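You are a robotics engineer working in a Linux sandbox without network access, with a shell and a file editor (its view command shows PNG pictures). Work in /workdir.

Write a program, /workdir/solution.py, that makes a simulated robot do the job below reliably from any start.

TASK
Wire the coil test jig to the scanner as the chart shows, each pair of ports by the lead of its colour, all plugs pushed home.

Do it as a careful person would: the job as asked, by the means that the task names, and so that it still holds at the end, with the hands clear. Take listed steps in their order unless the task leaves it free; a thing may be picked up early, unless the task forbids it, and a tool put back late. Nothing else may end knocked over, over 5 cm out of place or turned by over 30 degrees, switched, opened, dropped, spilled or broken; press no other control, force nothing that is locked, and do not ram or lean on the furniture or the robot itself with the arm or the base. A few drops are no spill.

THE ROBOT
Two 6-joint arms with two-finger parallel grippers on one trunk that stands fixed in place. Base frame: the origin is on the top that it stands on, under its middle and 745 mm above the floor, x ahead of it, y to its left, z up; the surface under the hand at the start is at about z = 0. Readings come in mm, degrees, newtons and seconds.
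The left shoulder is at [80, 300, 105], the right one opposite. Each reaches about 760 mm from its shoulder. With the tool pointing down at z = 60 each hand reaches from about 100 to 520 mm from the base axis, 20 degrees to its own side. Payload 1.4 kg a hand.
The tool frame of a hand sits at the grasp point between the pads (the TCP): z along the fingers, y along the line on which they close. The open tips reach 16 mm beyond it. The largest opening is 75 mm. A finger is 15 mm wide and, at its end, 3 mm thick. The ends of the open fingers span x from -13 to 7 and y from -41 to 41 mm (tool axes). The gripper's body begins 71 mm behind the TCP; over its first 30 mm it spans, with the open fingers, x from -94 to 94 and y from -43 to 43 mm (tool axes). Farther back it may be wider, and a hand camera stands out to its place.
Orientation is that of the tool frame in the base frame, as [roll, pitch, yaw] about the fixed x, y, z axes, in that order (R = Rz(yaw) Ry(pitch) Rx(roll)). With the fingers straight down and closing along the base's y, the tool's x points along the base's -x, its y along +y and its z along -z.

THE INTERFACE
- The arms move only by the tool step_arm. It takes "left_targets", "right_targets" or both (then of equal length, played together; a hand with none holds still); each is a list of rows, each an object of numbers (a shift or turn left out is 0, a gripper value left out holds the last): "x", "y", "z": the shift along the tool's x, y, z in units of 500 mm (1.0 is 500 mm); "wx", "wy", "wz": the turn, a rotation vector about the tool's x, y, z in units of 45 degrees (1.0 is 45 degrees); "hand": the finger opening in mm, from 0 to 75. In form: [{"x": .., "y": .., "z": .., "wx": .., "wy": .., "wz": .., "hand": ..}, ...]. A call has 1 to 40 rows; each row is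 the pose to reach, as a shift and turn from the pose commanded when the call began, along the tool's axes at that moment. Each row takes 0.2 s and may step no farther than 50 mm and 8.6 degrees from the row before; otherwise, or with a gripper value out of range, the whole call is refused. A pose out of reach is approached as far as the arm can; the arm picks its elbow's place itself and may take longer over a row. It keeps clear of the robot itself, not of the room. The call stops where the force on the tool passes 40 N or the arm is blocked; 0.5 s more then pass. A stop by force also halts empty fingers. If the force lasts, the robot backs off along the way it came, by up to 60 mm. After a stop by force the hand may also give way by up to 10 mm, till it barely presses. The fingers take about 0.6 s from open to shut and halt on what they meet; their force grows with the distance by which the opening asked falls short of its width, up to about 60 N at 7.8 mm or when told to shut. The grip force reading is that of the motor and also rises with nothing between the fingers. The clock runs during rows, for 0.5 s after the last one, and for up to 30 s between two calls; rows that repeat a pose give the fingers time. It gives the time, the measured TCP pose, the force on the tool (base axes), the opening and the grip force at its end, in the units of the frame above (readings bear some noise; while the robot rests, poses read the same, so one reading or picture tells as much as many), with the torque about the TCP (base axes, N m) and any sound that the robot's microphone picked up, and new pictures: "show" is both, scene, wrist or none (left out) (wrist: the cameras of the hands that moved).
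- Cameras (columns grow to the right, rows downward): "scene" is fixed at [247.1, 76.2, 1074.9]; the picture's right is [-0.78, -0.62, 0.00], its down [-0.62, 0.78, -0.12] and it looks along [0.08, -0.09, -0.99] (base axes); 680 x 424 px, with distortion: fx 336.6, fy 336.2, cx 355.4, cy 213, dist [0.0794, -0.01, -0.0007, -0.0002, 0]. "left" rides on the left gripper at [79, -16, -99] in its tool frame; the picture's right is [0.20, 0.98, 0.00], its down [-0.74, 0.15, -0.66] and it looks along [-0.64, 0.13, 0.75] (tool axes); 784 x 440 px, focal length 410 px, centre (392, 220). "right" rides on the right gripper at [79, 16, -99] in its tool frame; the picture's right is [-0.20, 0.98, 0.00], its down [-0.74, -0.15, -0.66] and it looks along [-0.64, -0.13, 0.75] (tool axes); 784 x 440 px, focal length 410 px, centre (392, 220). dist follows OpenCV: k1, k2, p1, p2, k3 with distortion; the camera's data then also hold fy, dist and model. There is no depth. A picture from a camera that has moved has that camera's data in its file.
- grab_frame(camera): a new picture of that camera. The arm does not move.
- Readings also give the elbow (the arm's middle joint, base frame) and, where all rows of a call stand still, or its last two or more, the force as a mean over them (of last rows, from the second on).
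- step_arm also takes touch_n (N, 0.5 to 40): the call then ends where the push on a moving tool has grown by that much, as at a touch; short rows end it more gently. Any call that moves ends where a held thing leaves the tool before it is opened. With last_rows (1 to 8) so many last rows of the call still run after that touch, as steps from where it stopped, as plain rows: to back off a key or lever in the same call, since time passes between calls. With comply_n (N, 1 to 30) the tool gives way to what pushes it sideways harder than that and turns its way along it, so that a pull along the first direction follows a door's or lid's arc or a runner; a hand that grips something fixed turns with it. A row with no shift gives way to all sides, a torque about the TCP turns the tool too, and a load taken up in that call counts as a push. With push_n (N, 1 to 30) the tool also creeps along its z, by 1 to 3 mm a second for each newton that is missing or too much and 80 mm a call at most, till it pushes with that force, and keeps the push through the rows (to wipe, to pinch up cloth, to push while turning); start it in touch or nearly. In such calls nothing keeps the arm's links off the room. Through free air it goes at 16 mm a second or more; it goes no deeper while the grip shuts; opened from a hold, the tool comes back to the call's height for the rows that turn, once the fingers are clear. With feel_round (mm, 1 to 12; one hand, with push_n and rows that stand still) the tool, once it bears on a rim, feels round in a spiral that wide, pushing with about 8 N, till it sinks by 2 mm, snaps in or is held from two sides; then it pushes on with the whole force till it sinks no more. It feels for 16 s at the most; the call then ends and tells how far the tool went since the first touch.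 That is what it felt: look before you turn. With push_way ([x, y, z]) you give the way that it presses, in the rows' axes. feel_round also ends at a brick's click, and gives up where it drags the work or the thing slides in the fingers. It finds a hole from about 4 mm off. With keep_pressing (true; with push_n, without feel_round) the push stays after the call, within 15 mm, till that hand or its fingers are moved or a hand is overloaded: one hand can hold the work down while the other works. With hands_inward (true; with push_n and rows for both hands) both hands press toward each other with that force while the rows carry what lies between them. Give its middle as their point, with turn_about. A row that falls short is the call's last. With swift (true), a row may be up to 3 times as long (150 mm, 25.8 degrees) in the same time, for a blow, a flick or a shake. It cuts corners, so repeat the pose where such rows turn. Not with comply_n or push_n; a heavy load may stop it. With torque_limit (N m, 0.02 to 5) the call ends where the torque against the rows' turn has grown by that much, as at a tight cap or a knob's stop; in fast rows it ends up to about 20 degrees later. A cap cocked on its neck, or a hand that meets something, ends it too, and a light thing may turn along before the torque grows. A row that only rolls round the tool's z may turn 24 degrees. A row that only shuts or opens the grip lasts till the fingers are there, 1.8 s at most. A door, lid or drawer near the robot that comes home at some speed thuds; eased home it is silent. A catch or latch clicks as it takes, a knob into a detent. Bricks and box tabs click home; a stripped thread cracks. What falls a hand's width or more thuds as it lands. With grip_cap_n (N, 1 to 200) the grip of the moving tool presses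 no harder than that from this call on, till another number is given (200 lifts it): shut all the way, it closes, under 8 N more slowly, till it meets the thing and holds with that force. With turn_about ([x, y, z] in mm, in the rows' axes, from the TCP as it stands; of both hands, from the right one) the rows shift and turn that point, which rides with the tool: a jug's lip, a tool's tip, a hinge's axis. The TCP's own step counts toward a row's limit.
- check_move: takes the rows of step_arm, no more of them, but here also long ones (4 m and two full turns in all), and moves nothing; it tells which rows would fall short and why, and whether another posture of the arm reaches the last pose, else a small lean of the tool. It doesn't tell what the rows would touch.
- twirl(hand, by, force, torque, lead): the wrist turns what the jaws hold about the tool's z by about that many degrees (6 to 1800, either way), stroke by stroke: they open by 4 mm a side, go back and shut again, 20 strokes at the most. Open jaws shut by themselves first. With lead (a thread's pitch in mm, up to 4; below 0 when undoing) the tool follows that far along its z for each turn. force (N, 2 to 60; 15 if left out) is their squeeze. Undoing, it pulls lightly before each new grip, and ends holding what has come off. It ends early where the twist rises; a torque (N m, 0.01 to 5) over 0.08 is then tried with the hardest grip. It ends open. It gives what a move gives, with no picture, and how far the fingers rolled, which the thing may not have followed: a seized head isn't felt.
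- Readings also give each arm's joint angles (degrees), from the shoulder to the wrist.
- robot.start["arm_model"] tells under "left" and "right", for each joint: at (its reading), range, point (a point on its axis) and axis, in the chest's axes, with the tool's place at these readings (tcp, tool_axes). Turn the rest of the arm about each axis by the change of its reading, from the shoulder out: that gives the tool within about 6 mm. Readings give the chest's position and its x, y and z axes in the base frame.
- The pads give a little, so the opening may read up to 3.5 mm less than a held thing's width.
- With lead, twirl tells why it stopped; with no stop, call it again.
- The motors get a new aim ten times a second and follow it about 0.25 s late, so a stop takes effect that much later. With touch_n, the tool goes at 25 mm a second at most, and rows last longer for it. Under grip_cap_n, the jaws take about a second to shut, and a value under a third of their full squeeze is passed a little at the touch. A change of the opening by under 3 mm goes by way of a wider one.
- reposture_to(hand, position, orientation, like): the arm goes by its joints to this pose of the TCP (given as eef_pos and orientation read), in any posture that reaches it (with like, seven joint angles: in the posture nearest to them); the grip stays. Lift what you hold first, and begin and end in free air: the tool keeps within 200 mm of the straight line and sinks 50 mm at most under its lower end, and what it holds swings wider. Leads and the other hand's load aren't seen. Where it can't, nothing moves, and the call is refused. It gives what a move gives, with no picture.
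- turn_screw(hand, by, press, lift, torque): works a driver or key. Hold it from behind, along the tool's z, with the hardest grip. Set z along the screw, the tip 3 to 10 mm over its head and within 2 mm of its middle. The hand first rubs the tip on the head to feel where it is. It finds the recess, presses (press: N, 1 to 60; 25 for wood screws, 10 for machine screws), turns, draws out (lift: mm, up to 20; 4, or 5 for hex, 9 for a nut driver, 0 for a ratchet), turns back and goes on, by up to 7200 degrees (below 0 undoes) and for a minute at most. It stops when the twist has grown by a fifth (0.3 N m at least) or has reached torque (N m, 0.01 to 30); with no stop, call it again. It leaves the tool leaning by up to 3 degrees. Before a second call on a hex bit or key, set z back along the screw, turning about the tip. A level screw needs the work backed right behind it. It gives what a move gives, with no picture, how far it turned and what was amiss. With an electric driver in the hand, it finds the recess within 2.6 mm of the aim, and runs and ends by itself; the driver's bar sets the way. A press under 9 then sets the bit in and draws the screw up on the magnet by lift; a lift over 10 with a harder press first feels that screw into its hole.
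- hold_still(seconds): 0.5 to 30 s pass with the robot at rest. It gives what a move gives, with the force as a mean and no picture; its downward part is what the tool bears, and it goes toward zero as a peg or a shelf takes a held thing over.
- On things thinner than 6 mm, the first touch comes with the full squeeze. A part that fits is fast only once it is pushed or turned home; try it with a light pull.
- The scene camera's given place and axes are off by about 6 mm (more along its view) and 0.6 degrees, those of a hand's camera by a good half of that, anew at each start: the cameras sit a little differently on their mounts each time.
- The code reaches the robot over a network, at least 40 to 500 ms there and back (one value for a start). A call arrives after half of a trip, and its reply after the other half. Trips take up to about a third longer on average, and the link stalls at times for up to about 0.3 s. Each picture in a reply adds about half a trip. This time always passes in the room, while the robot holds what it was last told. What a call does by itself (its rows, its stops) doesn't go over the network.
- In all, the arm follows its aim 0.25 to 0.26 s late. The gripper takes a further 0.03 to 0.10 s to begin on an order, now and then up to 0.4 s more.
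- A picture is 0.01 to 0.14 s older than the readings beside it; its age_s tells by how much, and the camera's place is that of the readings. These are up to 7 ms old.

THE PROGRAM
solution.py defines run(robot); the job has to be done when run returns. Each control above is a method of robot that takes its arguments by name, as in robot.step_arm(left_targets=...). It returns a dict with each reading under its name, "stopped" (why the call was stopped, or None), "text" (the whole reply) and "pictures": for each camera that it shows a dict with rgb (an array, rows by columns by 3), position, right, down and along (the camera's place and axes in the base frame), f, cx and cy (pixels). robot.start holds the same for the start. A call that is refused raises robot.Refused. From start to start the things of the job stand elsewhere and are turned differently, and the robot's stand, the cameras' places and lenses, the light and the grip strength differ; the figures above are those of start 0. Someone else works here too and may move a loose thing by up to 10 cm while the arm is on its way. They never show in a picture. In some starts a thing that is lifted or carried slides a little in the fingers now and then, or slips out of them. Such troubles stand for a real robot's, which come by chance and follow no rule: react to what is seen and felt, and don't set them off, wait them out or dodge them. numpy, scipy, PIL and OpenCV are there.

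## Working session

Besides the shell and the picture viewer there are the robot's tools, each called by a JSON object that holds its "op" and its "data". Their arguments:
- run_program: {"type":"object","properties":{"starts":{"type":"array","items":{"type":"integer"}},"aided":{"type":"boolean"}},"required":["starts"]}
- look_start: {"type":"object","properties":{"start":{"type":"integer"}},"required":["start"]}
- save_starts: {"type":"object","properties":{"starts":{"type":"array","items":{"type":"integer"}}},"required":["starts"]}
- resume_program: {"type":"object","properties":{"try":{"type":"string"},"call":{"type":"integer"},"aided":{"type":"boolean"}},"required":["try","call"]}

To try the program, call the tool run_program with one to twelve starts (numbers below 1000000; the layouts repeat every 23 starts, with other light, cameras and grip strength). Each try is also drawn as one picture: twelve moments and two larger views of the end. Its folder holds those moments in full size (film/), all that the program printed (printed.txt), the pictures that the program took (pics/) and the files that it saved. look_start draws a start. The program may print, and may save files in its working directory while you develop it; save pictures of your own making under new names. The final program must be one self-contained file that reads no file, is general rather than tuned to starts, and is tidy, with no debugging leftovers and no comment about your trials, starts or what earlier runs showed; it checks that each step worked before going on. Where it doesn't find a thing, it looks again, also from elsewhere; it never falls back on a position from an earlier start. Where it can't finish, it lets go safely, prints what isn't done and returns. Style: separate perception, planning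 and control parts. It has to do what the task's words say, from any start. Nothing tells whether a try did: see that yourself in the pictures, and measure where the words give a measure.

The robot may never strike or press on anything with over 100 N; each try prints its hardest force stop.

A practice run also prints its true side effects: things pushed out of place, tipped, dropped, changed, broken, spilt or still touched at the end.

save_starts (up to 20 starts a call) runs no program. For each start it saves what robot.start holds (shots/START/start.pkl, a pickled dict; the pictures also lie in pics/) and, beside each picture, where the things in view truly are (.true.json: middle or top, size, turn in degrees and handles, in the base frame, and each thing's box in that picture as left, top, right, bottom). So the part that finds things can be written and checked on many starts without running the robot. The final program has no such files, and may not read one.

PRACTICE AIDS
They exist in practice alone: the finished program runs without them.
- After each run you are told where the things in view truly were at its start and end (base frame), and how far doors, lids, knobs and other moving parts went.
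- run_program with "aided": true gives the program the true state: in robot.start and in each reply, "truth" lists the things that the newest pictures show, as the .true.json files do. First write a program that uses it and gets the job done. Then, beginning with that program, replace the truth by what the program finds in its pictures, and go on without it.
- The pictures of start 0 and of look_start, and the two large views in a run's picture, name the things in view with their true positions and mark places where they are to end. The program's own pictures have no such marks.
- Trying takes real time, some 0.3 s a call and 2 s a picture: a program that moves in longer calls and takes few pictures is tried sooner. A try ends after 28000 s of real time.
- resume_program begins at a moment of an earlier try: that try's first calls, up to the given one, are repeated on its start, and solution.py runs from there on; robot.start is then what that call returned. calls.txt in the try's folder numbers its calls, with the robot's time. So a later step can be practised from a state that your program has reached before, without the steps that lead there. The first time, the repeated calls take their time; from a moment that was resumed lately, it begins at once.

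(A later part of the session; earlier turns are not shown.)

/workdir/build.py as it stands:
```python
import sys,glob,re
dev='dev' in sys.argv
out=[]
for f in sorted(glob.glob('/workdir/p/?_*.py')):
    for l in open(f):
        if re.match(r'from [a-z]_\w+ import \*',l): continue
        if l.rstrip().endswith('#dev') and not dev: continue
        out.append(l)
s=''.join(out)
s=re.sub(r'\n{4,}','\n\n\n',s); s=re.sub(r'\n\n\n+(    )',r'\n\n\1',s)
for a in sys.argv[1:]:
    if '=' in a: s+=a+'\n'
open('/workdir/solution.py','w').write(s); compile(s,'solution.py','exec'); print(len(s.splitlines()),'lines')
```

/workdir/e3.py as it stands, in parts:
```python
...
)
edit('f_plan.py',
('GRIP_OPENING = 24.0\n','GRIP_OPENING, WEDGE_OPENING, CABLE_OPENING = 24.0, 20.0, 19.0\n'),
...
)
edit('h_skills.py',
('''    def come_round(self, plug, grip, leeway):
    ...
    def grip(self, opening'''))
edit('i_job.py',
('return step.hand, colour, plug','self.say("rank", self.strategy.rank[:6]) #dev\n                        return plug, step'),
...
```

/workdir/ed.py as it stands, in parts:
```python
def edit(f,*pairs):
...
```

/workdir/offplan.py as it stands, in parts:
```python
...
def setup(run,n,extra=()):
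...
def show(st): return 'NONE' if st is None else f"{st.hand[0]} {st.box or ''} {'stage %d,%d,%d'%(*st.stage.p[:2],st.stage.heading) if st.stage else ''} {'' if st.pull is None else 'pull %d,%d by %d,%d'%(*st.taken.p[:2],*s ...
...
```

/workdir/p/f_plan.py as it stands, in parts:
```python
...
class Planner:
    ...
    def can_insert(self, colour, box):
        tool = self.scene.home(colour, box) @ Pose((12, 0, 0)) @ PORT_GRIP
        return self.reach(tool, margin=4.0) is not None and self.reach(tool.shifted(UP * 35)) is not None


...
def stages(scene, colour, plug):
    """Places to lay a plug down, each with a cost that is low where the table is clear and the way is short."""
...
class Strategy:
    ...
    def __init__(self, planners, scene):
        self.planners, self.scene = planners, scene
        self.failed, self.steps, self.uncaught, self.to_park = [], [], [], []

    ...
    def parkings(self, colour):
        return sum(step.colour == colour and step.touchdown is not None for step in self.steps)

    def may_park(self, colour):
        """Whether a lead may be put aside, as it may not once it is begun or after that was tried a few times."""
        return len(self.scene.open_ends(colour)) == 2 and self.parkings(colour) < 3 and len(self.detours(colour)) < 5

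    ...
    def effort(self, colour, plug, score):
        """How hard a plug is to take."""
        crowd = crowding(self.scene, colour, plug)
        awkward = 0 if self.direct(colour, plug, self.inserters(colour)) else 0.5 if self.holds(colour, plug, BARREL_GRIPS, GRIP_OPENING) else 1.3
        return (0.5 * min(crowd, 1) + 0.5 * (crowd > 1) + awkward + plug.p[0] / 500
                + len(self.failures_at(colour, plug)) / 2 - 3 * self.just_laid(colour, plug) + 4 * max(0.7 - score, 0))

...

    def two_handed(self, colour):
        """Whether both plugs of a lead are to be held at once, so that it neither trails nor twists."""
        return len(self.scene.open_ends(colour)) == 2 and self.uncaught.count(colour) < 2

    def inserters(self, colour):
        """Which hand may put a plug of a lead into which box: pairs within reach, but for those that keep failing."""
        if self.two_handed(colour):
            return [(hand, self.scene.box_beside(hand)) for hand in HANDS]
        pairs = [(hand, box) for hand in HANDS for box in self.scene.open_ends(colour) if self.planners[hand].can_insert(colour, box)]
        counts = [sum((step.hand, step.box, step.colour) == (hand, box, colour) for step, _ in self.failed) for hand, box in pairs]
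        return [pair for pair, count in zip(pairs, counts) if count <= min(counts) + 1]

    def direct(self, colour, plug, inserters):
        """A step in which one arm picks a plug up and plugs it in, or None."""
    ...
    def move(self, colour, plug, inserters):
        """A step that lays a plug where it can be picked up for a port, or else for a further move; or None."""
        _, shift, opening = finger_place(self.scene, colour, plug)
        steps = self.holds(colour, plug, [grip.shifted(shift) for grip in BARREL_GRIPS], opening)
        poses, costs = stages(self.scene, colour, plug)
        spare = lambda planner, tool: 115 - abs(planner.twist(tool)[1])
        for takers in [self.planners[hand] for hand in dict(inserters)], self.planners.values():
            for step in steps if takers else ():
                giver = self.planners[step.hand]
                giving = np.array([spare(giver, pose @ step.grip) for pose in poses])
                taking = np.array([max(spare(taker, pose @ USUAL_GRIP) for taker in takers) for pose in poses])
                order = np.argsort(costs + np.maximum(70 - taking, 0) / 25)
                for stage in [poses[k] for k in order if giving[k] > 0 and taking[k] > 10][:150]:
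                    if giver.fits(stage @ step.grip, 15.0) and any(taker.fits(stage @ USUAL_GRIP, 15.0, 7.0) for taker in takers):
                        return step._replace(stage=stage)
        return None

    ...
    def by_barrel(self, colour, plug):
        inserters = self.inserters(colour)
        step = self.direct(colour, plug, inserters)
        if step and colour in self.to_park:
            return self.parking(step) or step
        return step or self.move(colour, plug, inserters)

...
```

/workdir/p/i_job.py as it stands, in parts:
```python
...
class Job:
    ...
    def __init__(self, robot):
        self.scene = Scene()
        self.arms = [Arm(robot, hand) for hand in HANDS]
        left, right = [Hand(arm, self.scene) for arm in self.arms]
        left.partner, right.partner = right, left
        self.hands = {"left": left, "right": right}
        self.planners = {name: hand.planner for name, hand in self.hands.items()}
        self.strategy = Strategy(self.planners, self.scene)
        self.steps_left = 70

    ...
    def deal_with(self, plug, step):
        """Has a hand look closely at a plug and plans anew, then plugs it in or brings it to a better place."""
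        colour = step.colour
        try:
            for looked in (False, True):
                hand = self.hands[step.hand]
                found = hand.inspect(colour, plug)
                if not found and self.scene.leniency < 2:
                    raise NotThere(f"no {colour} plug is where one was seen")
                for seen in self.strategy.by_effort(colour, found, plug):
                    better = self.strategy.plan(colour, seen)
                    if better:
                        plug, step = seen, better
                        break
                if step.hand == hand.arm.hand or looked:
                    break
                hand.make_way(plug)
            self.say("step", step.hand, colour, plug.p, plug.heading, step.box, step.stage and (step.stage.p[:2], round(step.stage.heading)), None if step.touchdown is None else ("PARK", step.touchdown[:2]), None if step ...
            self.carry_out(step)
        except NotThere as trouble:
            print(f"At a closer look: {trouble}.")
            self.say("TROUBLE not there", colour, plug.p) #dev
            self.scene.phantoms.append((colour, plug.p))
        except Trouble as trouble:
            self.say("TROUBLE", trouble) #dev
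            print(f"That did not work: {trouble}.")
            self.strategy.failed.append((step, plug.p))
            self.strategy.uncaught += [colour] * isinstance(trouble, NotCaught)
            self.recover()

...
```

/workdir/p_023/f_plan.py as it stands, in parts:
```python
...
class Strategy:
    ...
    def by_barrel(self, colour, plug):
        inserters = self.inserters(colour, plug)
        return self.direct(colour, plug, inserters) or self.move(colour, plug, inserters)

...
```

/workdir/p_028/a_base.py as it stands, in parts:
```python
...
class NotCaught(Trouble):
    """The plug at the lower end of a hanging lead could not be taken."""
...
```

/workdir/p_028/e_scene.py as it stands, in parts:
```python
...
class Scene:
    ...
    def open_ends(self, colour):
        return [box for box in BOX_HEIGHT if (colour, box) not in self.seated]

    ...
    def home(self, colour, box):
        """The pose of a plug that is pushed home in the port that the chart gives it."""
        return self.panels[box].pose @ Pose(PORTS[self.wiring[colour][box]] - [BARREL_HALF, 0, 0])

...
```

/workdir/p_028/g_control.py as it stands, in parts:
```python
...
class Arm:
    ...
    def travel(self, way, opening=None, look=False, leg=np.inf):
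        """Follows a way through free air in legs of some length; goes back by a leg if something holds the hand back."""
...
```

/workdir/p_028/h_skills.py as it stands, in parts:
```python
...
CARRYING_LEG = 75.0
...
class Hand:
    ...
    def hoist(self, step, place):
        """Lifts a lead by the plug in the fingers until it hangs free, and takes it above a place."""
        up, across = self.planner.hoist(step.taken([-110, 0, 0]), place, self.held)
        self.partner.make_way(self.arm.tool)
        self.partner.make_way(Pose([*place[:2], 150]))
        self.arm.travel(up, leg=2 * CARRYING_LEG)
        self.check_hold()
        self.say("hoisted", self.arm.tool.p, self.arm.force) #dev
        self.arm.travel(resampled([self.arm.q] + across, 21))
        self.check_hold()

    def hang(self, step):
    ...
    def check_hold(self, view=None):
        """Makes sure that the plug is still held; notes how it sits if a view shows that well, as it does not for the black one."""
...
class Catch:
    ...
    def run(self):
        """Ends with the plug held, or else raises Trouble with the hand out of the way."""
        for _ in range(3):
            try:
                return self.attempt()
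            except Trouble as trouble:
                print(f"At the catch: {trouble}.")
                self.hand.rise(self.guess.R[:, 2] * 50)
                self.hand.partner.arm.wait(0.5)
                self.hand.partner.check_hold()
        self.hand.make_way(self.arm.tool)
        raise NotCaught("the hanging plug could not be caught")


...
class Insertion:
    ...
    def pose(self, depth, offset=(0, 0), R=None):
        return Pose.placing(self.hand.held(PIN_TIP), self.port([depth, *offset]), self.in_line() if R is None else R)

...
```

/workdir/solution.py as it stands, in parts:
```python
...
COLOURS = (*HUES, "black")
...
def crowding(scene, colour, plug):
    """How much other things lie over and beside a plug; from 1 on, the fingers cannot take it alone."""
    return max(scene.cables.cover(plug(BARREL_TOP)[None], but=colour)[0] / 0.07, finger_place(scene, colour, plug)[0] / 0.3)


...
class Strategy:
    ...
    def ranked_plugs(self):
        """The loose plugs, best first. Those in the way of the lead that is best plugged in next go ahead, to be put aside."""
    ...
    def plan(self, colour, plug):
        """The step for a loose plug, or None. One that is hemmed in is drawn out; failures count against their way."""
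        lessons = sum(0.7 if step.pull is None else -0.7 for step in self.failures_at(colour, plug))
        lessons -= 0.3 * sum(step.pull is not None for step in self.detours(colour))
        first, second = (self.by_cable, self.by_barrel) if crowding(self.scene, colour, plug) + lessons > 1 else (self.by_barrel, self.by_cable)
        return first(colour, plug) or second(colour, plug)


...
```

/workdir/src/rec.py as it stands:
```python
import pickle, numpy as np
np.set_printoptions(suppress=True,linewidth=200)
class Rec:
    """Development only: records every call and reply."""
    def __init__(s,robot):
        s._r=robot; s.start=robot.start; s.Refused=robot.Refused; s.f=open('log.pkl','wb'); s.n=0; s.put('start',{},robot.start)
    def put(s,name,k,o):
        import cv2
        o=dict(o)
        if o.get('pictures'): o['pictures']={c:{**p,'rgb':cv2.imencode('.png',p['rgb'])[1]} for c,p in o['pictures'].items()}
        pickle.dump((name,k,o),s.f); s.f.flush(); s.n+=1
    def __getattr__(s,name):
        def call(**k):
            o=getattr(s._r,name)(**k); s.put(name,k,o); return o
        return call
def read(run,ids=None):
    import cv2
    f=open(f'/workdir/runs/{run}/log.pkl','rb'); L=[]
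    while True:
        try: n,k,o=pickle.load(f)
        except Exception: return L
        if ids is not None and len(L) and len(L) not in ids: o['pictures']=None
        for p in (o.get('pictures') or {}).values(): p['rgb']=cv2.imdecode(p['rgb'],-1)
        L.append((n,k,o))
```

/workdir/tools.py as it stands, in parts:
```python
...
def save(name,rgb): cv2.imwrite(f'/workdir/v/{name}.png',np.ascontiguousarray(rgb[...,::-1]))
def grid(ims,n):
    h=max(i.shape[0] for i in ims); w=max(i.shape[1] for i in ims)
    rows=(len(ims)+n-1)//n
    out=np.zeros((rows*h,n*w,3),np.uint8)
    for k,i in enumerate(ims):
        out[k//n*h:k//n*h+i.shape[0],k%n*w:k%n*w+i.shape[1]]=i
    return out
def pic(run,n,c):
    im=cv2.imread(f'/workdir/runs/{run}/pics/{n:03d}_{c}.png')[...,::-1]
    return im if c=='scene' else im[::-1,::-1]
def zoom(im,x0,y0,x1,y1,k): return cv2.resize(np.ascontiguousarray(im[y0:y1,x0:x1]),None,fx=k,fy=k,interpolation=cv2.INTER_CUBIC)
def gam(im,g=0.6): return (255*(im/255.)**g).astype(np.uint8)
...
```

View /workdir/v/a.png

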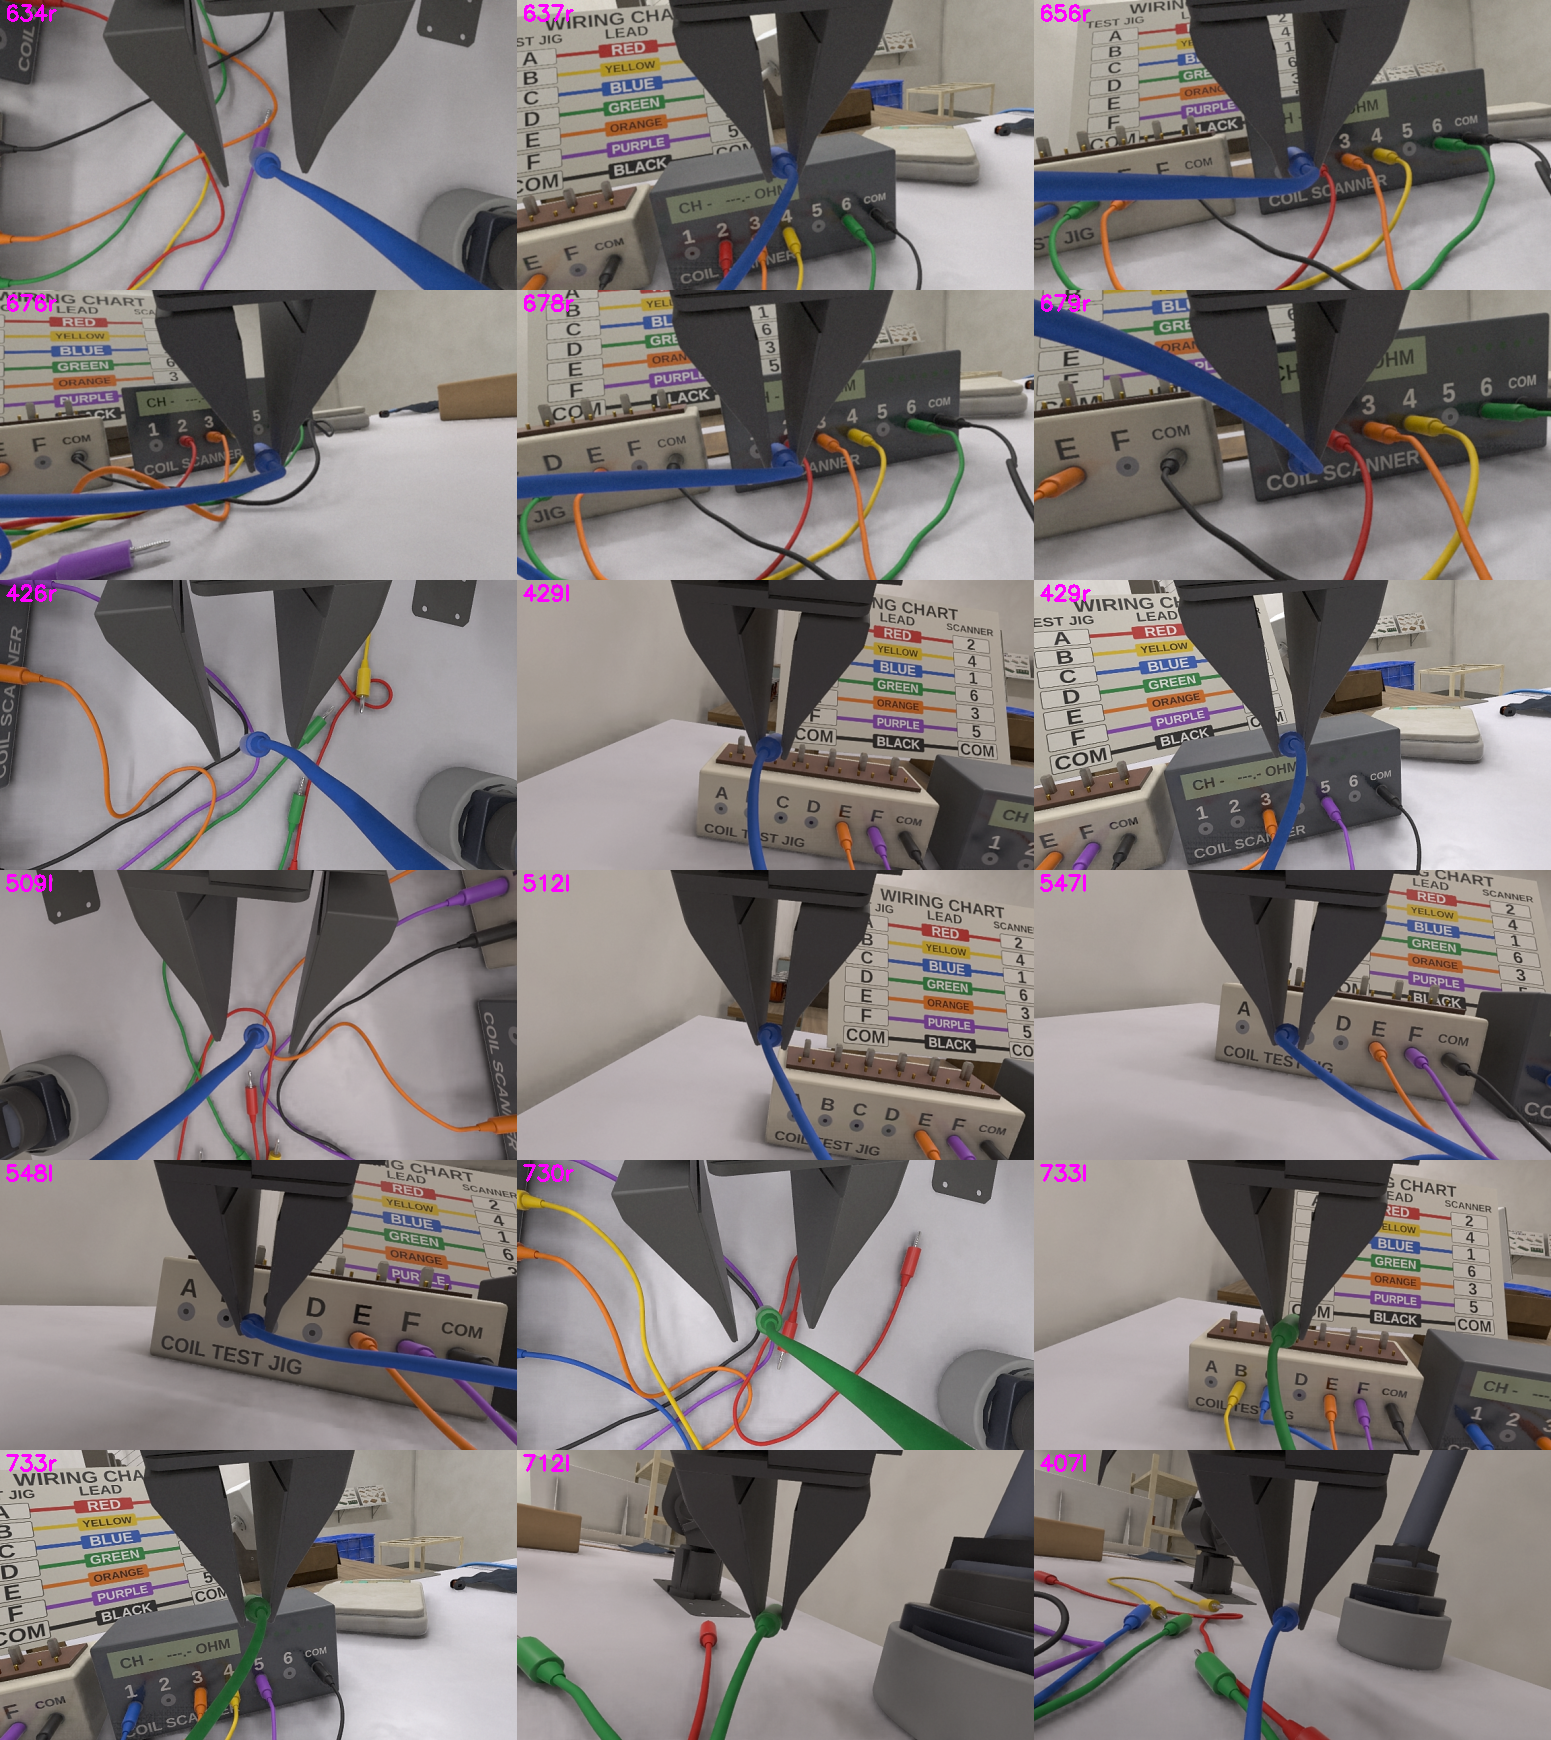

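```bash
cd /workdir; python - <<'E'
from tools import *
r='028_start31'
ims=[zoom(gam(pic(r,54,'left'),.8),300,160,500,420,3),zoom(gam(pic(r,81,'left'),.8),400,200,600,440,3),zoom(gam(pic(r,326,'left'),.8),310,160,510,400,3)]
save('a',grid(ims,3))
E
grep -c "holds the hand back" runs/02[0-7]*/dev.txt | grep -v ":0"; grep -h " lag " runs/02[457]*/dev.txt | awk '{print $2}' | sort -n | uniq -c; sed -n 24,52p runs/028_start31/calls.txt | tr '\n' ';'; sed -n 55,82p runs/028_start31/calls.txt | tr '\n' ';'; grep -n "class .*Trouble\|class .*Exception" -A2 p/*.py
```

```text
runs/020_start12/dev.txt:6
runs/020_start16/dev.txt:1
runs/021_start12/dev.txt:2
runs/021_start16/dev.txt:1
runs/021_start3/dev.txt:3
runs/021_start8/dev.txt:1
runs/022_start1/dev.txt:1
runs/022_start3/dev.txt:1
runs/024_start3/dev.txt:1
runs/025_start1/dev.txt:4
runs/025_start12/dev.txt:6
      6 9
     15 10
      6 11
      6 12
      3 13
      1 14
      1 17
      2 21
      2 22
      1 25
      1 26
      1 29
      1 30
      1 31
      1 34
      1 42
      1 43
      1 55
24 82.5 s step_arm;25 83.7 s step_arm;26 85.3 s step_arm;27 87.4 s step_arm;28 92.8 s step_arm;29 99.3 s step_arm;30 100.5 s step_arm;31 101.6 s step_arm;32 102.8 s step_arm;33 104.8 s step_arm;34 107.0 s step_arm;35 109.5 s step_arm;36 110.9 s step_arm;37 112.7 s step_arm;38 117.1 s step_arm;39 119.3 s step_arm;40 124.8 s step_arm;41 128.1 s step_arm;42 129.6 s step_arm;43 131.5 s step_arm;44 133.1 s step_arm;45 134.9 s step_arm;46 137.3 s step_arm;47 139.3 s step_arm;48 140.8 s step_arm;49 142.6 s step_arm;50 144.8 s step_arm;51 150.3 s step_arm;52 156.9 s step_arm;55 163.1 s step_arm;56 166.3 s step_arm;57 168.4 s step_arm;58 169.8 s step_arm;59 171.6 s step_arm;60 177.8 s step_arm;61 180.0 s step_arm;62 184.6 s step_arm;63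 187.4 s step_arm;64 188.9 s step_arm;65 190.1 s step_arm;66 191.0 s reposture_to;67 191.1 s grab_frame;68 192.3 s step_arm;69 193.2 s reposture_to;70 193.3 s grab_frame;71 194.4 s step_arm;72 195.3 s reposture_to;73 195.4 s grab_frame;74 196.9 s step_arm;75 198.4 s step_arm;76 202.0 s step_arm;77 205.0 s step_arm;78 207.0 s step_arm;79 208.4 s step_arm;80 210.0 s step_arm;81 212.1 s step_arm;82 217.5 s step_arm;p/a_base.py:38:class Trouble(Exception):
p/a_base.py-39-    """A step did not work; the job may try it again in another way."""
p/a_base.py-40-
--
p/a_base.py:42:class FellShort(Trouble):
p/a_base.py-43-    """An arm did not get to where it was sent."""
p/a_base.py-44-
--
p/a_base.py:46:class Bumped(Trouble):
p/a_base.py-47-    """A move was stopped by the force on the tool."""
p/a_base.py-48-
--
p/a_base.py:50:class NotThere(Trouble):
p/a_base.py-51-    """A closer look shows no plug where one was seen."""
p/a_base.py-52-
--
p/a_base.py:54:class NotCaught(Trouble):
p/a_base.py-55-    """The plug at the lower end of a hanging lead could not be taken."""
p/a_base.py-56-
```

View /workdir/v/a.png

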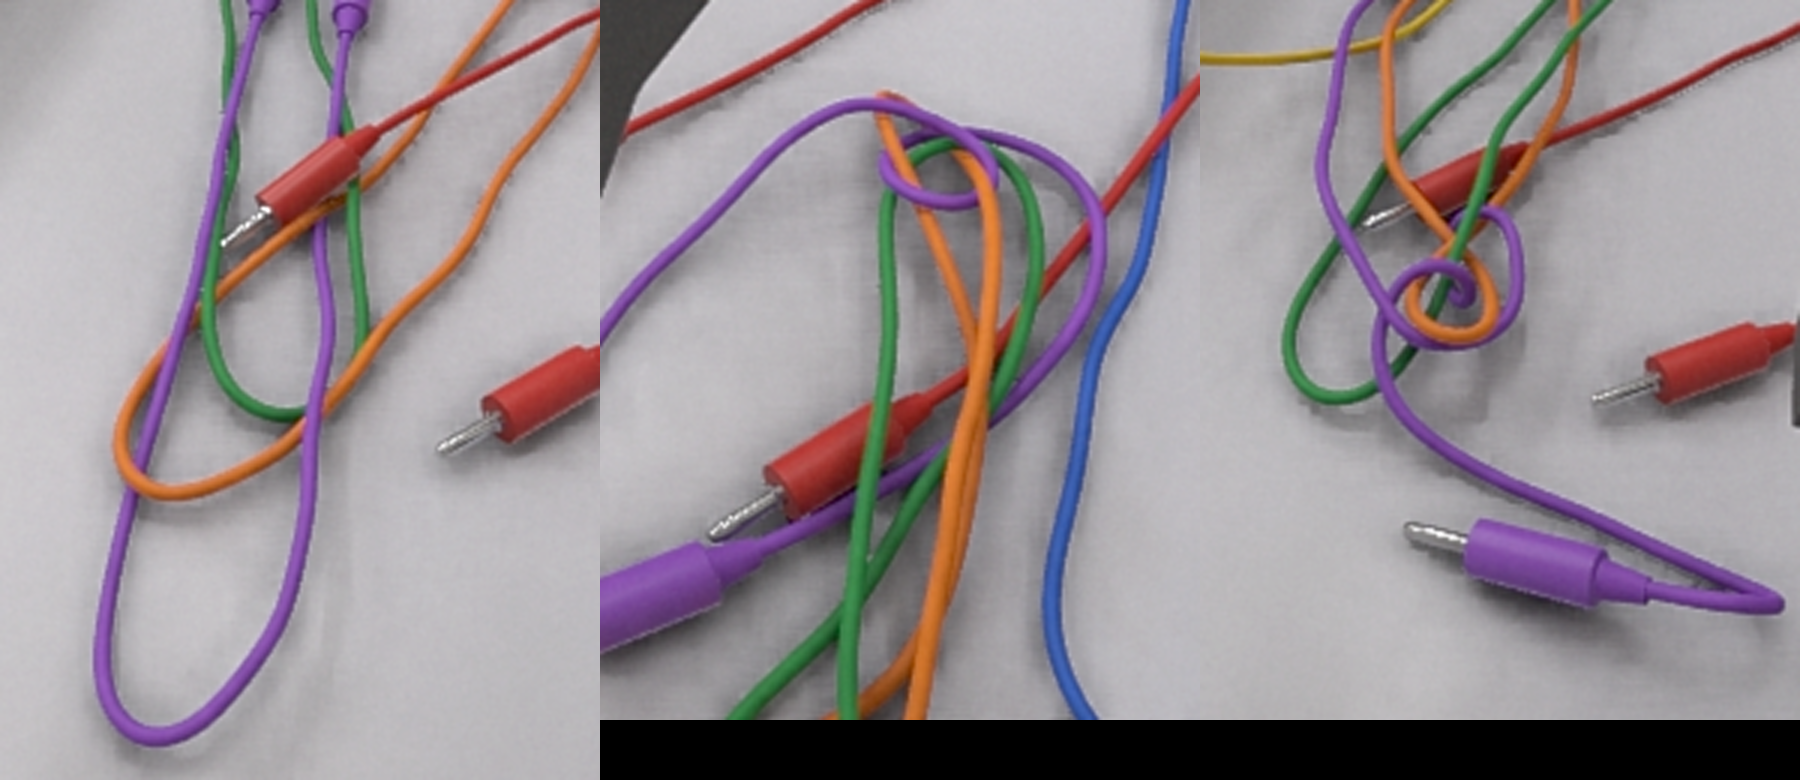

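```bash
cd /workdir; cat ed.py; python - <<'E'
from ed import edit
edit('a_base.py',('''class NotCaught(Trouble):
    """The plug at the lower end of a hanging lead could not be taken."""''','''class Entangled(Trouble):
    """A lead that is hoisted does not come to hang free, with its lower plug there to be taken."""'''))
edit('h_skills.py',('''        self.arm.travel(up, leg=2 * CARRYING_LEG)
        self.check_hold()
''','''        try:
            self.arm.travel(up, leg=2 * CARRYING_LEG)
            self.check_hold()
        except Trouble as trouble:
            raise Entangled(trouble) from trouble
'''),('raise NotCaught(','raise Entangled('))
edit('i_job.py',('self.strategy.uncaught += [colour] * isinstance(trouble, NotCaught)','self.strategy.entangled += [colour] * isinstance(trouble, Entangled)'),
 ('self.steps_left = 70','self.steps_left = 50'))
edit('f_plan.py',
 ('self.failed, self.steps, self.uncaught, self.to_park','self.failed, self.steps, self.entangled, self.to_park'),
 ('''        """Whether a lead may be put aside, as it may not once it is begun or after that was tried a few times."""
        return len(self.scene.open_ends(colour)) == 2 and self.parkings(colour) < 3''','''        """Whether a lead may be put aside, as it may not once it is begun or tied, or after that was tried a few times."""
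        return self.two_handed(colour) and self.parkings(colour) < 3'''),
 ('self.direct(colour, plug, self.inserters(colour))','self.direct(colour, plug, self.inserters(colour, plug))'),
 ('''    def two_handed(self, colour):
        """Whether both plugs of a lead are to be held at once, so that it neither trails nor twists."""
        return len(self.scene.open_ends(colour)) == 2 and self.uncaught.count(colour) < 2

    def inserters(self, colour):
''','''    def tied(self, colour):
        """Whether a lead seems to be wound round another, so that it is left on the table and plugged in end by end."""
        return self.entangled.count(colour) > 1

    def two_handed(self, colour):
        """Whether both plugs of a lead are to be held at once, so that it neither trails nor twists."""
        return len(self.scene.open_ends(colour)) == 2 and not self.tied(colour)

    def boxes_for(self, colour, plug):
        """The boxes that a single plug may go to. It leaves the nearer port to the other plug, which may have little slack."""
        boxes, places = self.scene.open_ends(colour), [other.p for other, _ in self.scene.loose[colour]]
        if len(boxes) < 2 or len(places) < 2:
            return boxes
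        other = max(places, key=lambda place: np.linalg.norm(place - plug.p))
        return [max(boxes, key=lambda box: np.linalg.norm(self.scene.home(colour, box).p - other))]

    def inserters(self, colour, plug):
'''),
 ('for box in self.scene.open_ends(colour) if self.planners[hand].can_insert(colour, box)]','for box in self.boxes_for(colour, plug) if self.planners[hand].can_insert(colour, box)]'),
 ('''        inserters = self.inserters(colour)
''','''        inserters = self.inserters(colour, plug)
'''),
 ('''        poses, costs = stages(self.scene, colour, plug)
        spare =''','''        poses, costs = stages(self.scene, colour, plug)
        costs += self.tied(colour) * np.array([np.linalg.norm(pose.p - plug.p) / 80 for pose in poses])
        spare ='''))
E
grep -n "inserters(\|uncaught\|NotCaught" p/*.py *.py | grep -v "^final_\|^solution\|^e_0"; python lint.py; tail -5 p/f_plan.py; cat offplan.py
```

```text
def edit(f,*pairs):
    s=open('/workdir/p/'+f).read()
    for a,b in pairs:
        if isinstance(a,tuple):
            i=s.index(a[0]); j=s.index(a[1],i) if a[1] else len(s); s=s[:i]+b+s[j:]
        else:
            assert s.count(a)==1,(a,s.count(a)); s=s.replace(a,b)
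    open('/workdir/p/'+f,'w').write(s)
p/f_plan.py:353:        awkward = 0 if self.direct(colour, plug, self.inserters(colour, plug)) else 0.5 if self.holds(colour, plug, BARREL_GRIPS, GRIP_OPENING) else 1.3
p/f_plan.py:392:    def inserters(self, colour, plug):
p/f_plan.py:441:        inserters = self.inserters(colour, plug)
e1.py:9:class NotCaught(Trouble):
e1.py:61:''','''        self.failed, self.steps, self.uncaught = [], [], []
e1.py:68:        effort = 0.6 * min(crowd, 1) + 0.9 * (crowd > 1) + 0.8 * (not self.direct(colour, plug, self.inserters(colour)))
e1.py:84:        return len(self.scene.open_ends(colour)) == 2 and self.uncaught.count(colour) < 2
e1.py:86:    def inserters(self, colour):
e1.py:95:('inserters = self.inserters(colour, plug)','inserters = self.inserters(colour)'),
e1.py:264:        raise NotCaught("the hanging plug could not be caught")
e1.py:279:            self.strategy.uncaught += [colour] * isinstance(trouble, NotCaught)
e3.py:72:        return (0.5 * min(crowd, 1) + 0.5 * (crowd > 1) + 0.5 * (not self.direct(colour, plug, self.inserters(colour))) + plug.p[0] / 500
unknown attrs {'reposture_to', 'grab_frame', 'step_arm', 'hold_still', 'Refused'}
unused []
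        """The step for a loose plug, or None. One that is hemmed in is drawn out; failures count against their way."""
        lessons = sum(0.7 if step.pull is None else -0.7 for step in self.failures_at(colour, plug))
        lessons -= 0.3 * sum(step.pull is not None for step in self.detours(colour))
        first, second = (self.by_cable, self.by_barrel) if crowding(self.scene, colour, plug) + lessons > 1 else (self.by_barrel, self.by_cable)
        return first(colour, plug) or second(colour, plug)
"""offplan.py RUN:index ... : ranks and plans at a survey"""
from evo import *
from i_job import *
import types,time
def setup(run,n,extra=()):
    i,t=surveys(run)[n]; ids=[i-1,i]+([i-3,i-2] if n==0 else [])+list(extra)
    V,M,P,L=calibrated(run,ids); sc=Scene(); sc.panels=P; sc.wiring={c:{'jig':a,'scanner':b} for c,(a,b) in FIXED.items()}
    for l in open(f'runs/{run}/dev.txt'):
        w=l.split()
        if 'SEATED' in l and float(w[0])<t: sc.seated.add((w[4],w[5]))
    if n==0: sc.survey([v for k,v in V.items() if k[0] in (i-3,i-2)])
    sc.survey([v for k,v in V.items() if k[0] in (i-1,i)])
    pl={h:Planner(types.SimpleNamespace(hand=h,model=M[h]),sc) for h in HANDS}
    return sc,Strategy(pl,sc),V
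def show(st): return 'NONE' if st is None else f"{st.hand[0]} {st.box or ''} {'stage %d,%d,%d'%(*st.stage.p[:2],st.stage.heading) if st.stage else ''} {'' if st.pull is None else 'pull %d,%d by %d,%d'%(*st.taken.p[:2],*st.pull[:2])} op {st.opening}"
if __name__=='__main__':
  for a in sys.argv[1:]:
    run,n=a.split(':'); sc,S,V=setup(run,int(n)); t=time.time(); R=S.ranked_plugs(); print('==',a,'%.1fs'%(time.time()-t),S.rank)
    for c,p in R[:int(os.environ.get('N',4))]:
        print('   ',c,p.p[:2].round(),round(p.heading),'crowd %.2f'%crowding(sc,c,p),show(S.plan(c,p)))
```

```bash
cd /workdir; export OMP_NUM_THREADS=1; cat > t40.py <<'E'
from offplan import *
for a in ('027_start24:0','027_start35:4'):
    run,n=a.split(':'); sc,S,V=setup(run,int(n))
    S.entangled=[c for c in COLOURS]*2
    R=S.ranked_plugs(); print(a,S.rank)
    for c,p in R[:8]: print('   ',c,p.p[:2].round(),round(p.heading),'crowd %.2f'%crowding(sc,c,p),S.boxes_for(c,p),show(S.plan(c,p)))
E
time python t40.py; python build.py; cp -r p p_029; cp solution.py final_029.py; grep -n "#dev\|say(" solution.py | head; python -c "import solution"
```

```text
027_start24:0 [[], {'red': 2, 'ora': 1, 'yel': 1, 'gre': 0, 'blu': 0, 'pur': 1, 'bla': 2}, [('blu', 153, 0, 0.3), ('blu', 178, 0, 0.4), ('bla', 292, 0, 1.3), ('ora', 239, 0, 1.4), ('ora', 267, 0, 1.4), ('bla', 263, 0, 1.5)]]
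    blue [153. -61.] -64 crowd 0.01 ['jig'] l jig   op 24.0
    blue [179. -49.] -65 crowd 0.00 ['jig'] l jig   op 24.0
    black [ 292. -171.] 81 crowd 0.07 ['scanner'] r scanner   op 24.0
    orange [240.  30.] -98 crowd 0.05 ['scanner'] l  stage 240,-20,29  op 24.0
    orange [268.  27.] -97 crowd 0.09 ['scanner'] l  stage 300,0,29  op 24.0
    black [ 264. -168.] 81 crowd 0.50 ['scanner'] r scanner   op 24.0
    purple [314.  87.] -87 crowd 0.01 ['scanner'] l  stage 340,40,15  op 24.0
    purple [337.  72.] -91 crowd 0.03 ['scanner'] l  stage 340,40,15  op 24.0
027_start35:4 [[], {'red': 0, 'ora': 0, 'yel': 1, 'gre': 0, 'blu': 5, 'pur': 0, 'bla': 0}, [('ora', 257, 0, 0.5), ('ora', 285, 0, 0.6), ('pur', 315, 0, 0.7), ('red', 332, 0, 0.8), ('pur', 344, 0, 0.9), ('gre', 372, 0, 0.9)]]
    orange [257. 256.] -91 crowd 0.00 ['scanner'] l scanner   op 24.0
    orange [285. 256.] -91 crowd 0.00 ['scanner'] l scanner   op 24.0
    purple [316. 254.] -89 crowd 0.14 ['scanner'] l scanner   op 24.0
    red [ 333. -244.] -56 crowd 0.26 ['jig'] l jig   op 24.0
    purple [344. 254.] -89 crowd 0.42 ['scanner'] l scanner   op 24.0
    green [373. 241.] -90 crowd 0.38 ['scanner'] l scanner   op 24.0
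    red [141. 166.] 95 crowd 0.40 ['jig'] r  stage 240,100,-15  op 24.0
    black [228.  50.] 100 crowd 0.57 ['scanner'] r scanner   op 20.0
2377 lines
real	0m11.003s
user	0m9.476s
sys	0m0.518s
```

{"op": "run_program", "data": {"starts": [25,27,28,29]}}

```text
start 25: the program ran to its end; ended at 1437 s after 722 calls; force stops 0; side effects: none; picture: runs/029_start25/film.png
truly, at the start (base frame, mm): coil scanner middle [497.0, -210.0, 58.0], turned -90.0 degrees; red lead middle [300.0, -239.0, 2.0]; red plug middle [253.0, -103.0, 6.0], turned -178.0 degrees; red plug middle [280.0, -97.0, 6.0], turned 18.0 degrees; yellow lead middle [378.0, -219.0, 2.0]; yellow plug middle [332.0, -83.0, 6.0], turned 28.0 degrees; yellow plug middle [360.0, -77.0, 6.0], turned -171.0 degrees; blue lead middle [181.0, 128.0, 4.0]; blue plug middle [156.0, -14.0, 6.0], turned -15.0 degrees; blue plug middle [129.0, -4.0, 6.0], turned -17.0 degrees; green lead middle [391.0, 191.0, 4.0]; green plug middle [411.0, 48.0, 6.0], turned -176.0 degrees; green plug middle [379.0, 50.0, 6.0], turned -3.0 degrees; orange lead middle [230.0, 127.0, 2.0]; orange plug middle [257.0, -11.0, 6.0], turned -175.0 degrees; orange plug middle [229.0, -20.0, 6.0], turned 2.0 degrees
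truly, at the end (base frame, mm): coil scanner middle [498.0, -210.0, 58.0], turned -90.0 degrees; red lead middle [312.0, 11.0, 20.0]; red plug middle [435.0, -142.0, 42.0], turned -88.0 degrees; red plug middle [412.0, 174.0, 42.0], turned -88.0 degrees; yellow lead middle [322.0, -44.0, 22.0]; yellow plug middle [435.0, -210.0, 42.0], turned 90.0 degrees; yellow plug middle [413.0, 140.0, 42.0], turned 92.0 degrees; blue lead middle [294.0, -9.0, 25.0]; blue plug middle [435.0, -108.0, 42.0], turned 93.0 degrees; blue plug middle [414.0, 106.0, 42.0], turned -91.0 degrees; green lead middle [319.0, -102.0, 19.0]; green plug middle [434.0, -278.0, 42.0], turned -89.0 degrees; green plug middle [415.0, 72.0, 42.0], turned 98.0 degrees; orange lead middle [298.0, -70.0, 16.0]; orange plug middle [416.0, 38.0, 42.0], turned -90.0 degrees; orange plug middle [435.0, -176.0, 42.0], turned -90.0 degrees
The right hand takes the red lead to put it aside.
The right hand takes the yellow lead to put it aside.
The right hand takes the black lead to plug it in.
The black lead has snapped into the scanner.
The black lead has snapped into the jig.
The left hand takes the green lead to lay a plug down better.
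The left hand takes the purple lead to put it aside.
The left hand takes the orange lead to put it aside.
The left hand takes the green lead to plug it in.
The green lead has snapped into the jig.
The green lead has snapped into the scanner.
The left hand takes the orange lead to plug it in.
The orange lead has snapped into the jig.
The orange lead has snapped into the scanner.
The left hand takes the purple lead to plug it in.
The purple lead has snapped into the jig.
The purple lead has snapped into the scanner.
The right hand takes the yellow lead to plug it in.
The yellow lead has snapped into the scanner.
The yellow lead has snapped into the jig.
The right hand takes the red lead to plug it in.
The red lead has snapped into the scanner.
The red lead has snapped into the jig.
The left hand takes the blue lead to plug it in.
The blue lead has snapped into the jig.
The blue lead has snapped into the scanner.
All leads are plugged in as the chart shows.

start 27: the program ran to its end; ended at 1306 s after 689 calls; force stops 0; side effects: none; picture: runs/029_start27/film.png
truly, at the start (base frame, mm): coil scanner middle [497.0, -60.0, 58.0], turned -90.0 degrees; red lead middle [376.0, -35.0, 5.0]; red plug middle [310.0, 89.0, 6.0], turned 38.0 degrees; red plug middle [335.0, 102.0, 6.0], turned 29.0 degrees; yellow lead middle [290.0, -196.0, 2.0]; yellow plug middle [357.0, -68.0, 6.0], turned 137.0 degrees; yellow plug middle [380.0, -84.0, 6.0], turned 144.0 degrees; blue lead middle [233.0, 267.0, 4.0]; blue plug middle [164.0, 137.0, 6.0], turned -31.0 degrees; blue plug middle [143.0, 159.0, 6.0], turned -33.0 degrees; green lead middle [404.0, 279.0, 2.0]; green plug middle [412.0, 136.0, 6.0], turned -174.0 degrees; green plug middle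 [384.0, 137.0, 6.0], turned -6.0 degrees; orange lead middle [247.0, 318.0, 3.0]; orange plug middle [271.0, 175.0, 6.0], turned 178.0 degrees; orange plug middle [242.0, 177.0, 6.0], turned 4.0 degrees
truly, at the end (base frame, mm): coil scanner middle [498.0, -60.0, 58.0], turned -90.0 degrees; red lead middle [336.0, 169.0, 18.0]; red plug middle [459.0, 321.0, 42.0], turned -91.0 degrees; red plug middle [435.0, 8.0, 42.0], turned -90.0 degrees; yellow lead middle [345.0, 116.0, 16.0]; yellow plug middle [435.0, -60.0, 42.0], turned 79.0 degrees; yellow plug middle [458.0, 287.0, 42.0], turned -92.0 degrees; blue lead middle [369.0, 153.0, 29.0]; blue plug middle [458.0, 253.0, 42.0], turned 87.0 degrees; blue plug middle [435.0, 42.0, 42.0], turned 90.0 degrees; green lead middle [343.0, 50.0, 22.0]; green plug middle [458.0, 219.0, 42.0], turned -92.0 degrees; green plug middle [435.0, -128.0, 42.0], turned -89.0 degrees; orange lead middle [352.0, 86.0, 19.0]; orange plug middle [457.0, 185.0, 42.0], turned 82.0 degrees; orange plug middle [435.0, -26.0, 42.0], turned 91.0 degrees
The left hand takes the purple lead to put it aside.
The left hand takes the green lead to put it aside.
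The right hand takes the red lead to put it aside.
The left hand takes the orange lead to plug it in.
The orange lead has snapped into the jig.
The orange lead has snapped into the scanner.
The right hand takes the yellow lead to plug it in.
The yellow lead has snapped into the scanner.
The yellow lead has snapped into the jig.
The right hand takes the red lead to plug it in.
The red lead has snapped into the scanner.
The red lead has snapped into the jig.
The left hand takes the purple lead to plug it in.
The purple lead has snapped into the jig.
The purple lead has snapped into the scanner.
The left hand takes the green lead to lay a plug down better.
The left hand takes the green lead to plug it in.
The green lead has snapped into the jig.
The green lead has snapped into the scanner.
The right hand takes the blue lead to lay a plug down better.
The left hand takes the blue lead to plug it in.
The blue lead has snapped into the jig.
The blue lead has snapped into the scanner.
The right hand takes the black lead to lay a plug down better.
The right hand takes the black lead to plug it in.
The black lead has snapped into the scanner.
The black lead has snapped into the jig.
All leads are plugged in as the chart shows.

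start 28: the program ran to its end; ended at 1309 s after 656 calls; force stops 0; side effects: none; picture: runs/029_start28/film.png
truly, at the start (base frame, mm): coil scanner middle [497.0, -110.0, 58.0], turned -90.0 degrees; red lead middle [340.0, -104.0, 2.0]; red plug middle [302.0, 20.0, 6.0], turned -144.0 degrees; red plug middle [325.0, 37.0, 6.0], turned 37.0 degrees; yellow lead middle [370.0, -212.0, 2.0]; yellow plug middle [364.0, -69.0, 6.0], turned 12.0 degrees; yellow plug middle [392.0, -70.0, 6.0], turned 173.0 degrees; blue lead middle [202.0, 164.0, 4.0]; blue plug middle [191.0, 21.0, 6.0], turned 153.0 degrees; blue plug middle [166.0, 33.0, 6.0], turned -37.0 degrees; green lead middle [428.0, 341.0, 2.0]; green plug middle [415.0, 198.0, 6.0], turned 176.0 degrees; green plug middle [387.0, 203.0, 6.0], turned -14.0 degrees; orange lead middle [219.0, 256.0, 2.0]; orange plug middle [256.0, 117.0, 6.0], turned -157.0 degrees; orange plug middle [228.0, 113.0, 6.0], turned 9.0 degrees
truly, at the end (base frame, mm): coil scanner middle [498.0, -110.0, 58.0], turned -90.0 degrees; red lead middle [355.0, 121.0, 20.0]; red plug middle [435.0, -42.0, 42.0], turned -88.0 degrees; red plug middle [458.0, 274.0, 42.0], turned -94.0 degrees; yellow lead middle [341.0, 62.0, 31.0]; yellow plug middle [456.0, 240.0, 42.0], turned -93.0 degrees; yellow plug middle [435.0, -110.0, 42.0], turned -90.0 degrees; blue lead middle [368.0, 97.0, 25.0]; blue plug middle [454.0, 206.0, 42.0], turned 84.0 degrees; blue plug middle [435.0, -8.0, 42.0], turned 90.0 degrees; green lead middle [342.0, 3.0, 16.0]; green plug middle [435.0, -178.0, 42.0], turned 91.0 degrees; green plug middle [452.0, 172.0, 42.0], turned 79.0 degrees; orange lead middle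 [335.0, 11.0, 37.0]; orange plug middle [435.0, -76.0, 42.0], turned -90.0 degrees; orange plug middle [450.0, 138.0, 42.0], turned -95.0 degrees
The right hand takes the yellow lead to put it aside.
The right hand takes the red lead to put it aside.
The left hand takes the orange lead to put it aside.
The left hand takes the purple lead to plug it in.
The purple lead has snapped into the jig.
The purple lead has snapped into the scanner.
The left hand takes the green lead to plug it in.
The green lead has snapped into the jig.
The green lead has snapped into the scanner.
The left hand takes the blue lead to plug it in.
The blue lead has snapped into the jig.
The blue lead has snapped into the scanner.
The left hand takes the orange lead to plug it in.
The orange lead has snapped into the jig.
The orange lead has snapped into the scanner.
The right hand takes the red lead to plug it in.
The red lead has snapped into the scanner.
The red lead has snapped into the jig.
The right hand takes the yellow lead to plug it in.
The yellow lead has snapped into the scanner.
The yellow lead has snapped into the jig.
The right hand takes the black lead to lay a plug down better.
The right hand takes the black lead to plug it in.
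The black lead has snapped into the scanner.
The black lead has snapped into the jig.
All leads are plugged in as the chart shows.

start 29: the program ran to its end; ended at 1404 s after 689 calls; force stops 0; side effects: none; picture: runs/029_start29/film.png
truly, at the start (base frame, mm): coil scanner middle [497.0, -110.0, 58.0], turned -90.0 degrees; red lead middle [358.0, -133.0, 2.0]; red plug middle [279.0, -13.0, 6.0], turned -168.0 degrees; red plug middle [304.0, 0.0, 6.0], turned 36.0 degrees; yellow lead middle [430.0, -286.0, 3.0]; yellow plug middle [372.0, -154.0, 6.0], turned -159.0 degrees; yellow plug middle [404.0, -144.0, 6.0], turned -165.0 degrees; blue lead middle [223.0, 169.0, 2.0]; blue plug middle [223.0, 24.0, 6.0], turned -32.0 degrees; blue plug middle [196.0, 32.0, 6.0], turned -18.0 degrees; green lead middle [345.0, 215.0, 2.0]; green plug middle [330.0, 72.0, 6.0], turned 178.0 degrees; green plug middle [302.0, 77.0, 6.0], turned -14.0 degrees; orange lead middle [255.0, 302.0, 3.0]; orange plug middle [271.0, 164.0, 6.0], turned 4.0 degrees; orange plug middle [244.0, 155.0, 6.0], turned -2.0 degrees
truly, at the end (base frame, mm): coil scanner middle [498.0, -110.0, 58.0], turned -90.0 degrees; red lead middle [330.0, 119.0, 23.0]; red plug middle [435.0, -42.0, 42.0], turned -91.0 degrees; red plug middle [444.0, 274.0, 42.0], turned -93.0 degrees; yellow lead middle [338.0, 68.0, 22.0]; yellow plug middle [435.0, -110.0, 42.0], turned -89.0 degrees; yellow plug middle [442.0, 240.0, 42.0], turned -94.0 degrees; blue lead middle [307.0, 107.0, 24.0]; blue plug middle [435.0, -8.0, 42.0], turned -90.0 degrees; blue plug middle [441.0, 206.0, 42.0], turned -93.0 degrees; green lead middle [331.0, -4.0, 23.0]; green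 plug middle [439.0, 172.0, 42.0], turned -93.0 degrees; green plug middle [435.0, -178.0, 42.0], turned 89.0 degrees; orange lead middle [309.0, 35.0, 15.0]; orange plug middle [435.0, -76.0, 42.0], turned 91.0 degrees; orange plug middle [437.0, 138.0, 42.0], turned 86.0 degrees
The left hand takes the blue lead to put it aside.
The left hand takes the green lead to put it aside.
The right hand takes the red lead to put it aside.
The right hand takes the yellow lead to put it aside.
The left hand takes the orange lead to plug it in.
The orange lead has snapped into the jig.
The orange lead has snapped into the scanner.
The left hand takes the purple lead to plug it in.
The purple lead has snapped into the jig.
The purple lead has snapped into the scanner.
The right hand takes the green lead to plug it in.
The green lead has snapped into the scanner.
The green lead has snapped into the jig.
The right hand takes the black lead to plug it in.
The black lead has snapped into the scanner.
The black lead has snapped into the jig.
The right hand takes the yellow lead to plug it in.
The yellow lead has snapped into the scanner.
The yellow lead has snapped into the jig.
The right hand takes the red lead to plug it in.
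The red lead has snapped into the scanner.
The red lead has snapped into the jig.
The left hand takes the blue lead to plug it in.
The blue lead has snapped into the jig.
The blue lead has snapped into the scanner.
All leads are plugged in as the chart shows.
```

```bash
cd /workdir; pkill -f mon.sh; cat > endv.py <<'E'
"""endv.py RUN... : the last review picture of each hand"""
import sys,glob,os
from tools import *
ims=[]
for run in sys.argv[1:]:
    for c in ('left','right'):
        fs=sorted(glob.glob(f'runs/{run}/pics/*_{c}.json'),key=lambda f:int(os.path.basename(f).split('_')[0]))
        ids=[int(os.path.basename(f).split('_')[0]) for f in fs]
        for n in ids[-3:-1]:
            im=np.ascontiguousarray(gam(pic(run,n,c),0.75)); im=cv2.resize(im,None,fx=.62,fy=.62,interpolation=cv2.INTER_AREA); cv2.putText(im,f'{run[4:]} {n}{c[0]}',(5,20),0,.6,(255,0,255),2); ims.append(im)
save('a',grid(ims,4))
E
python endv.py 029_start25 029_start27 029_start28 029_start29
```

```text
(no output)
```

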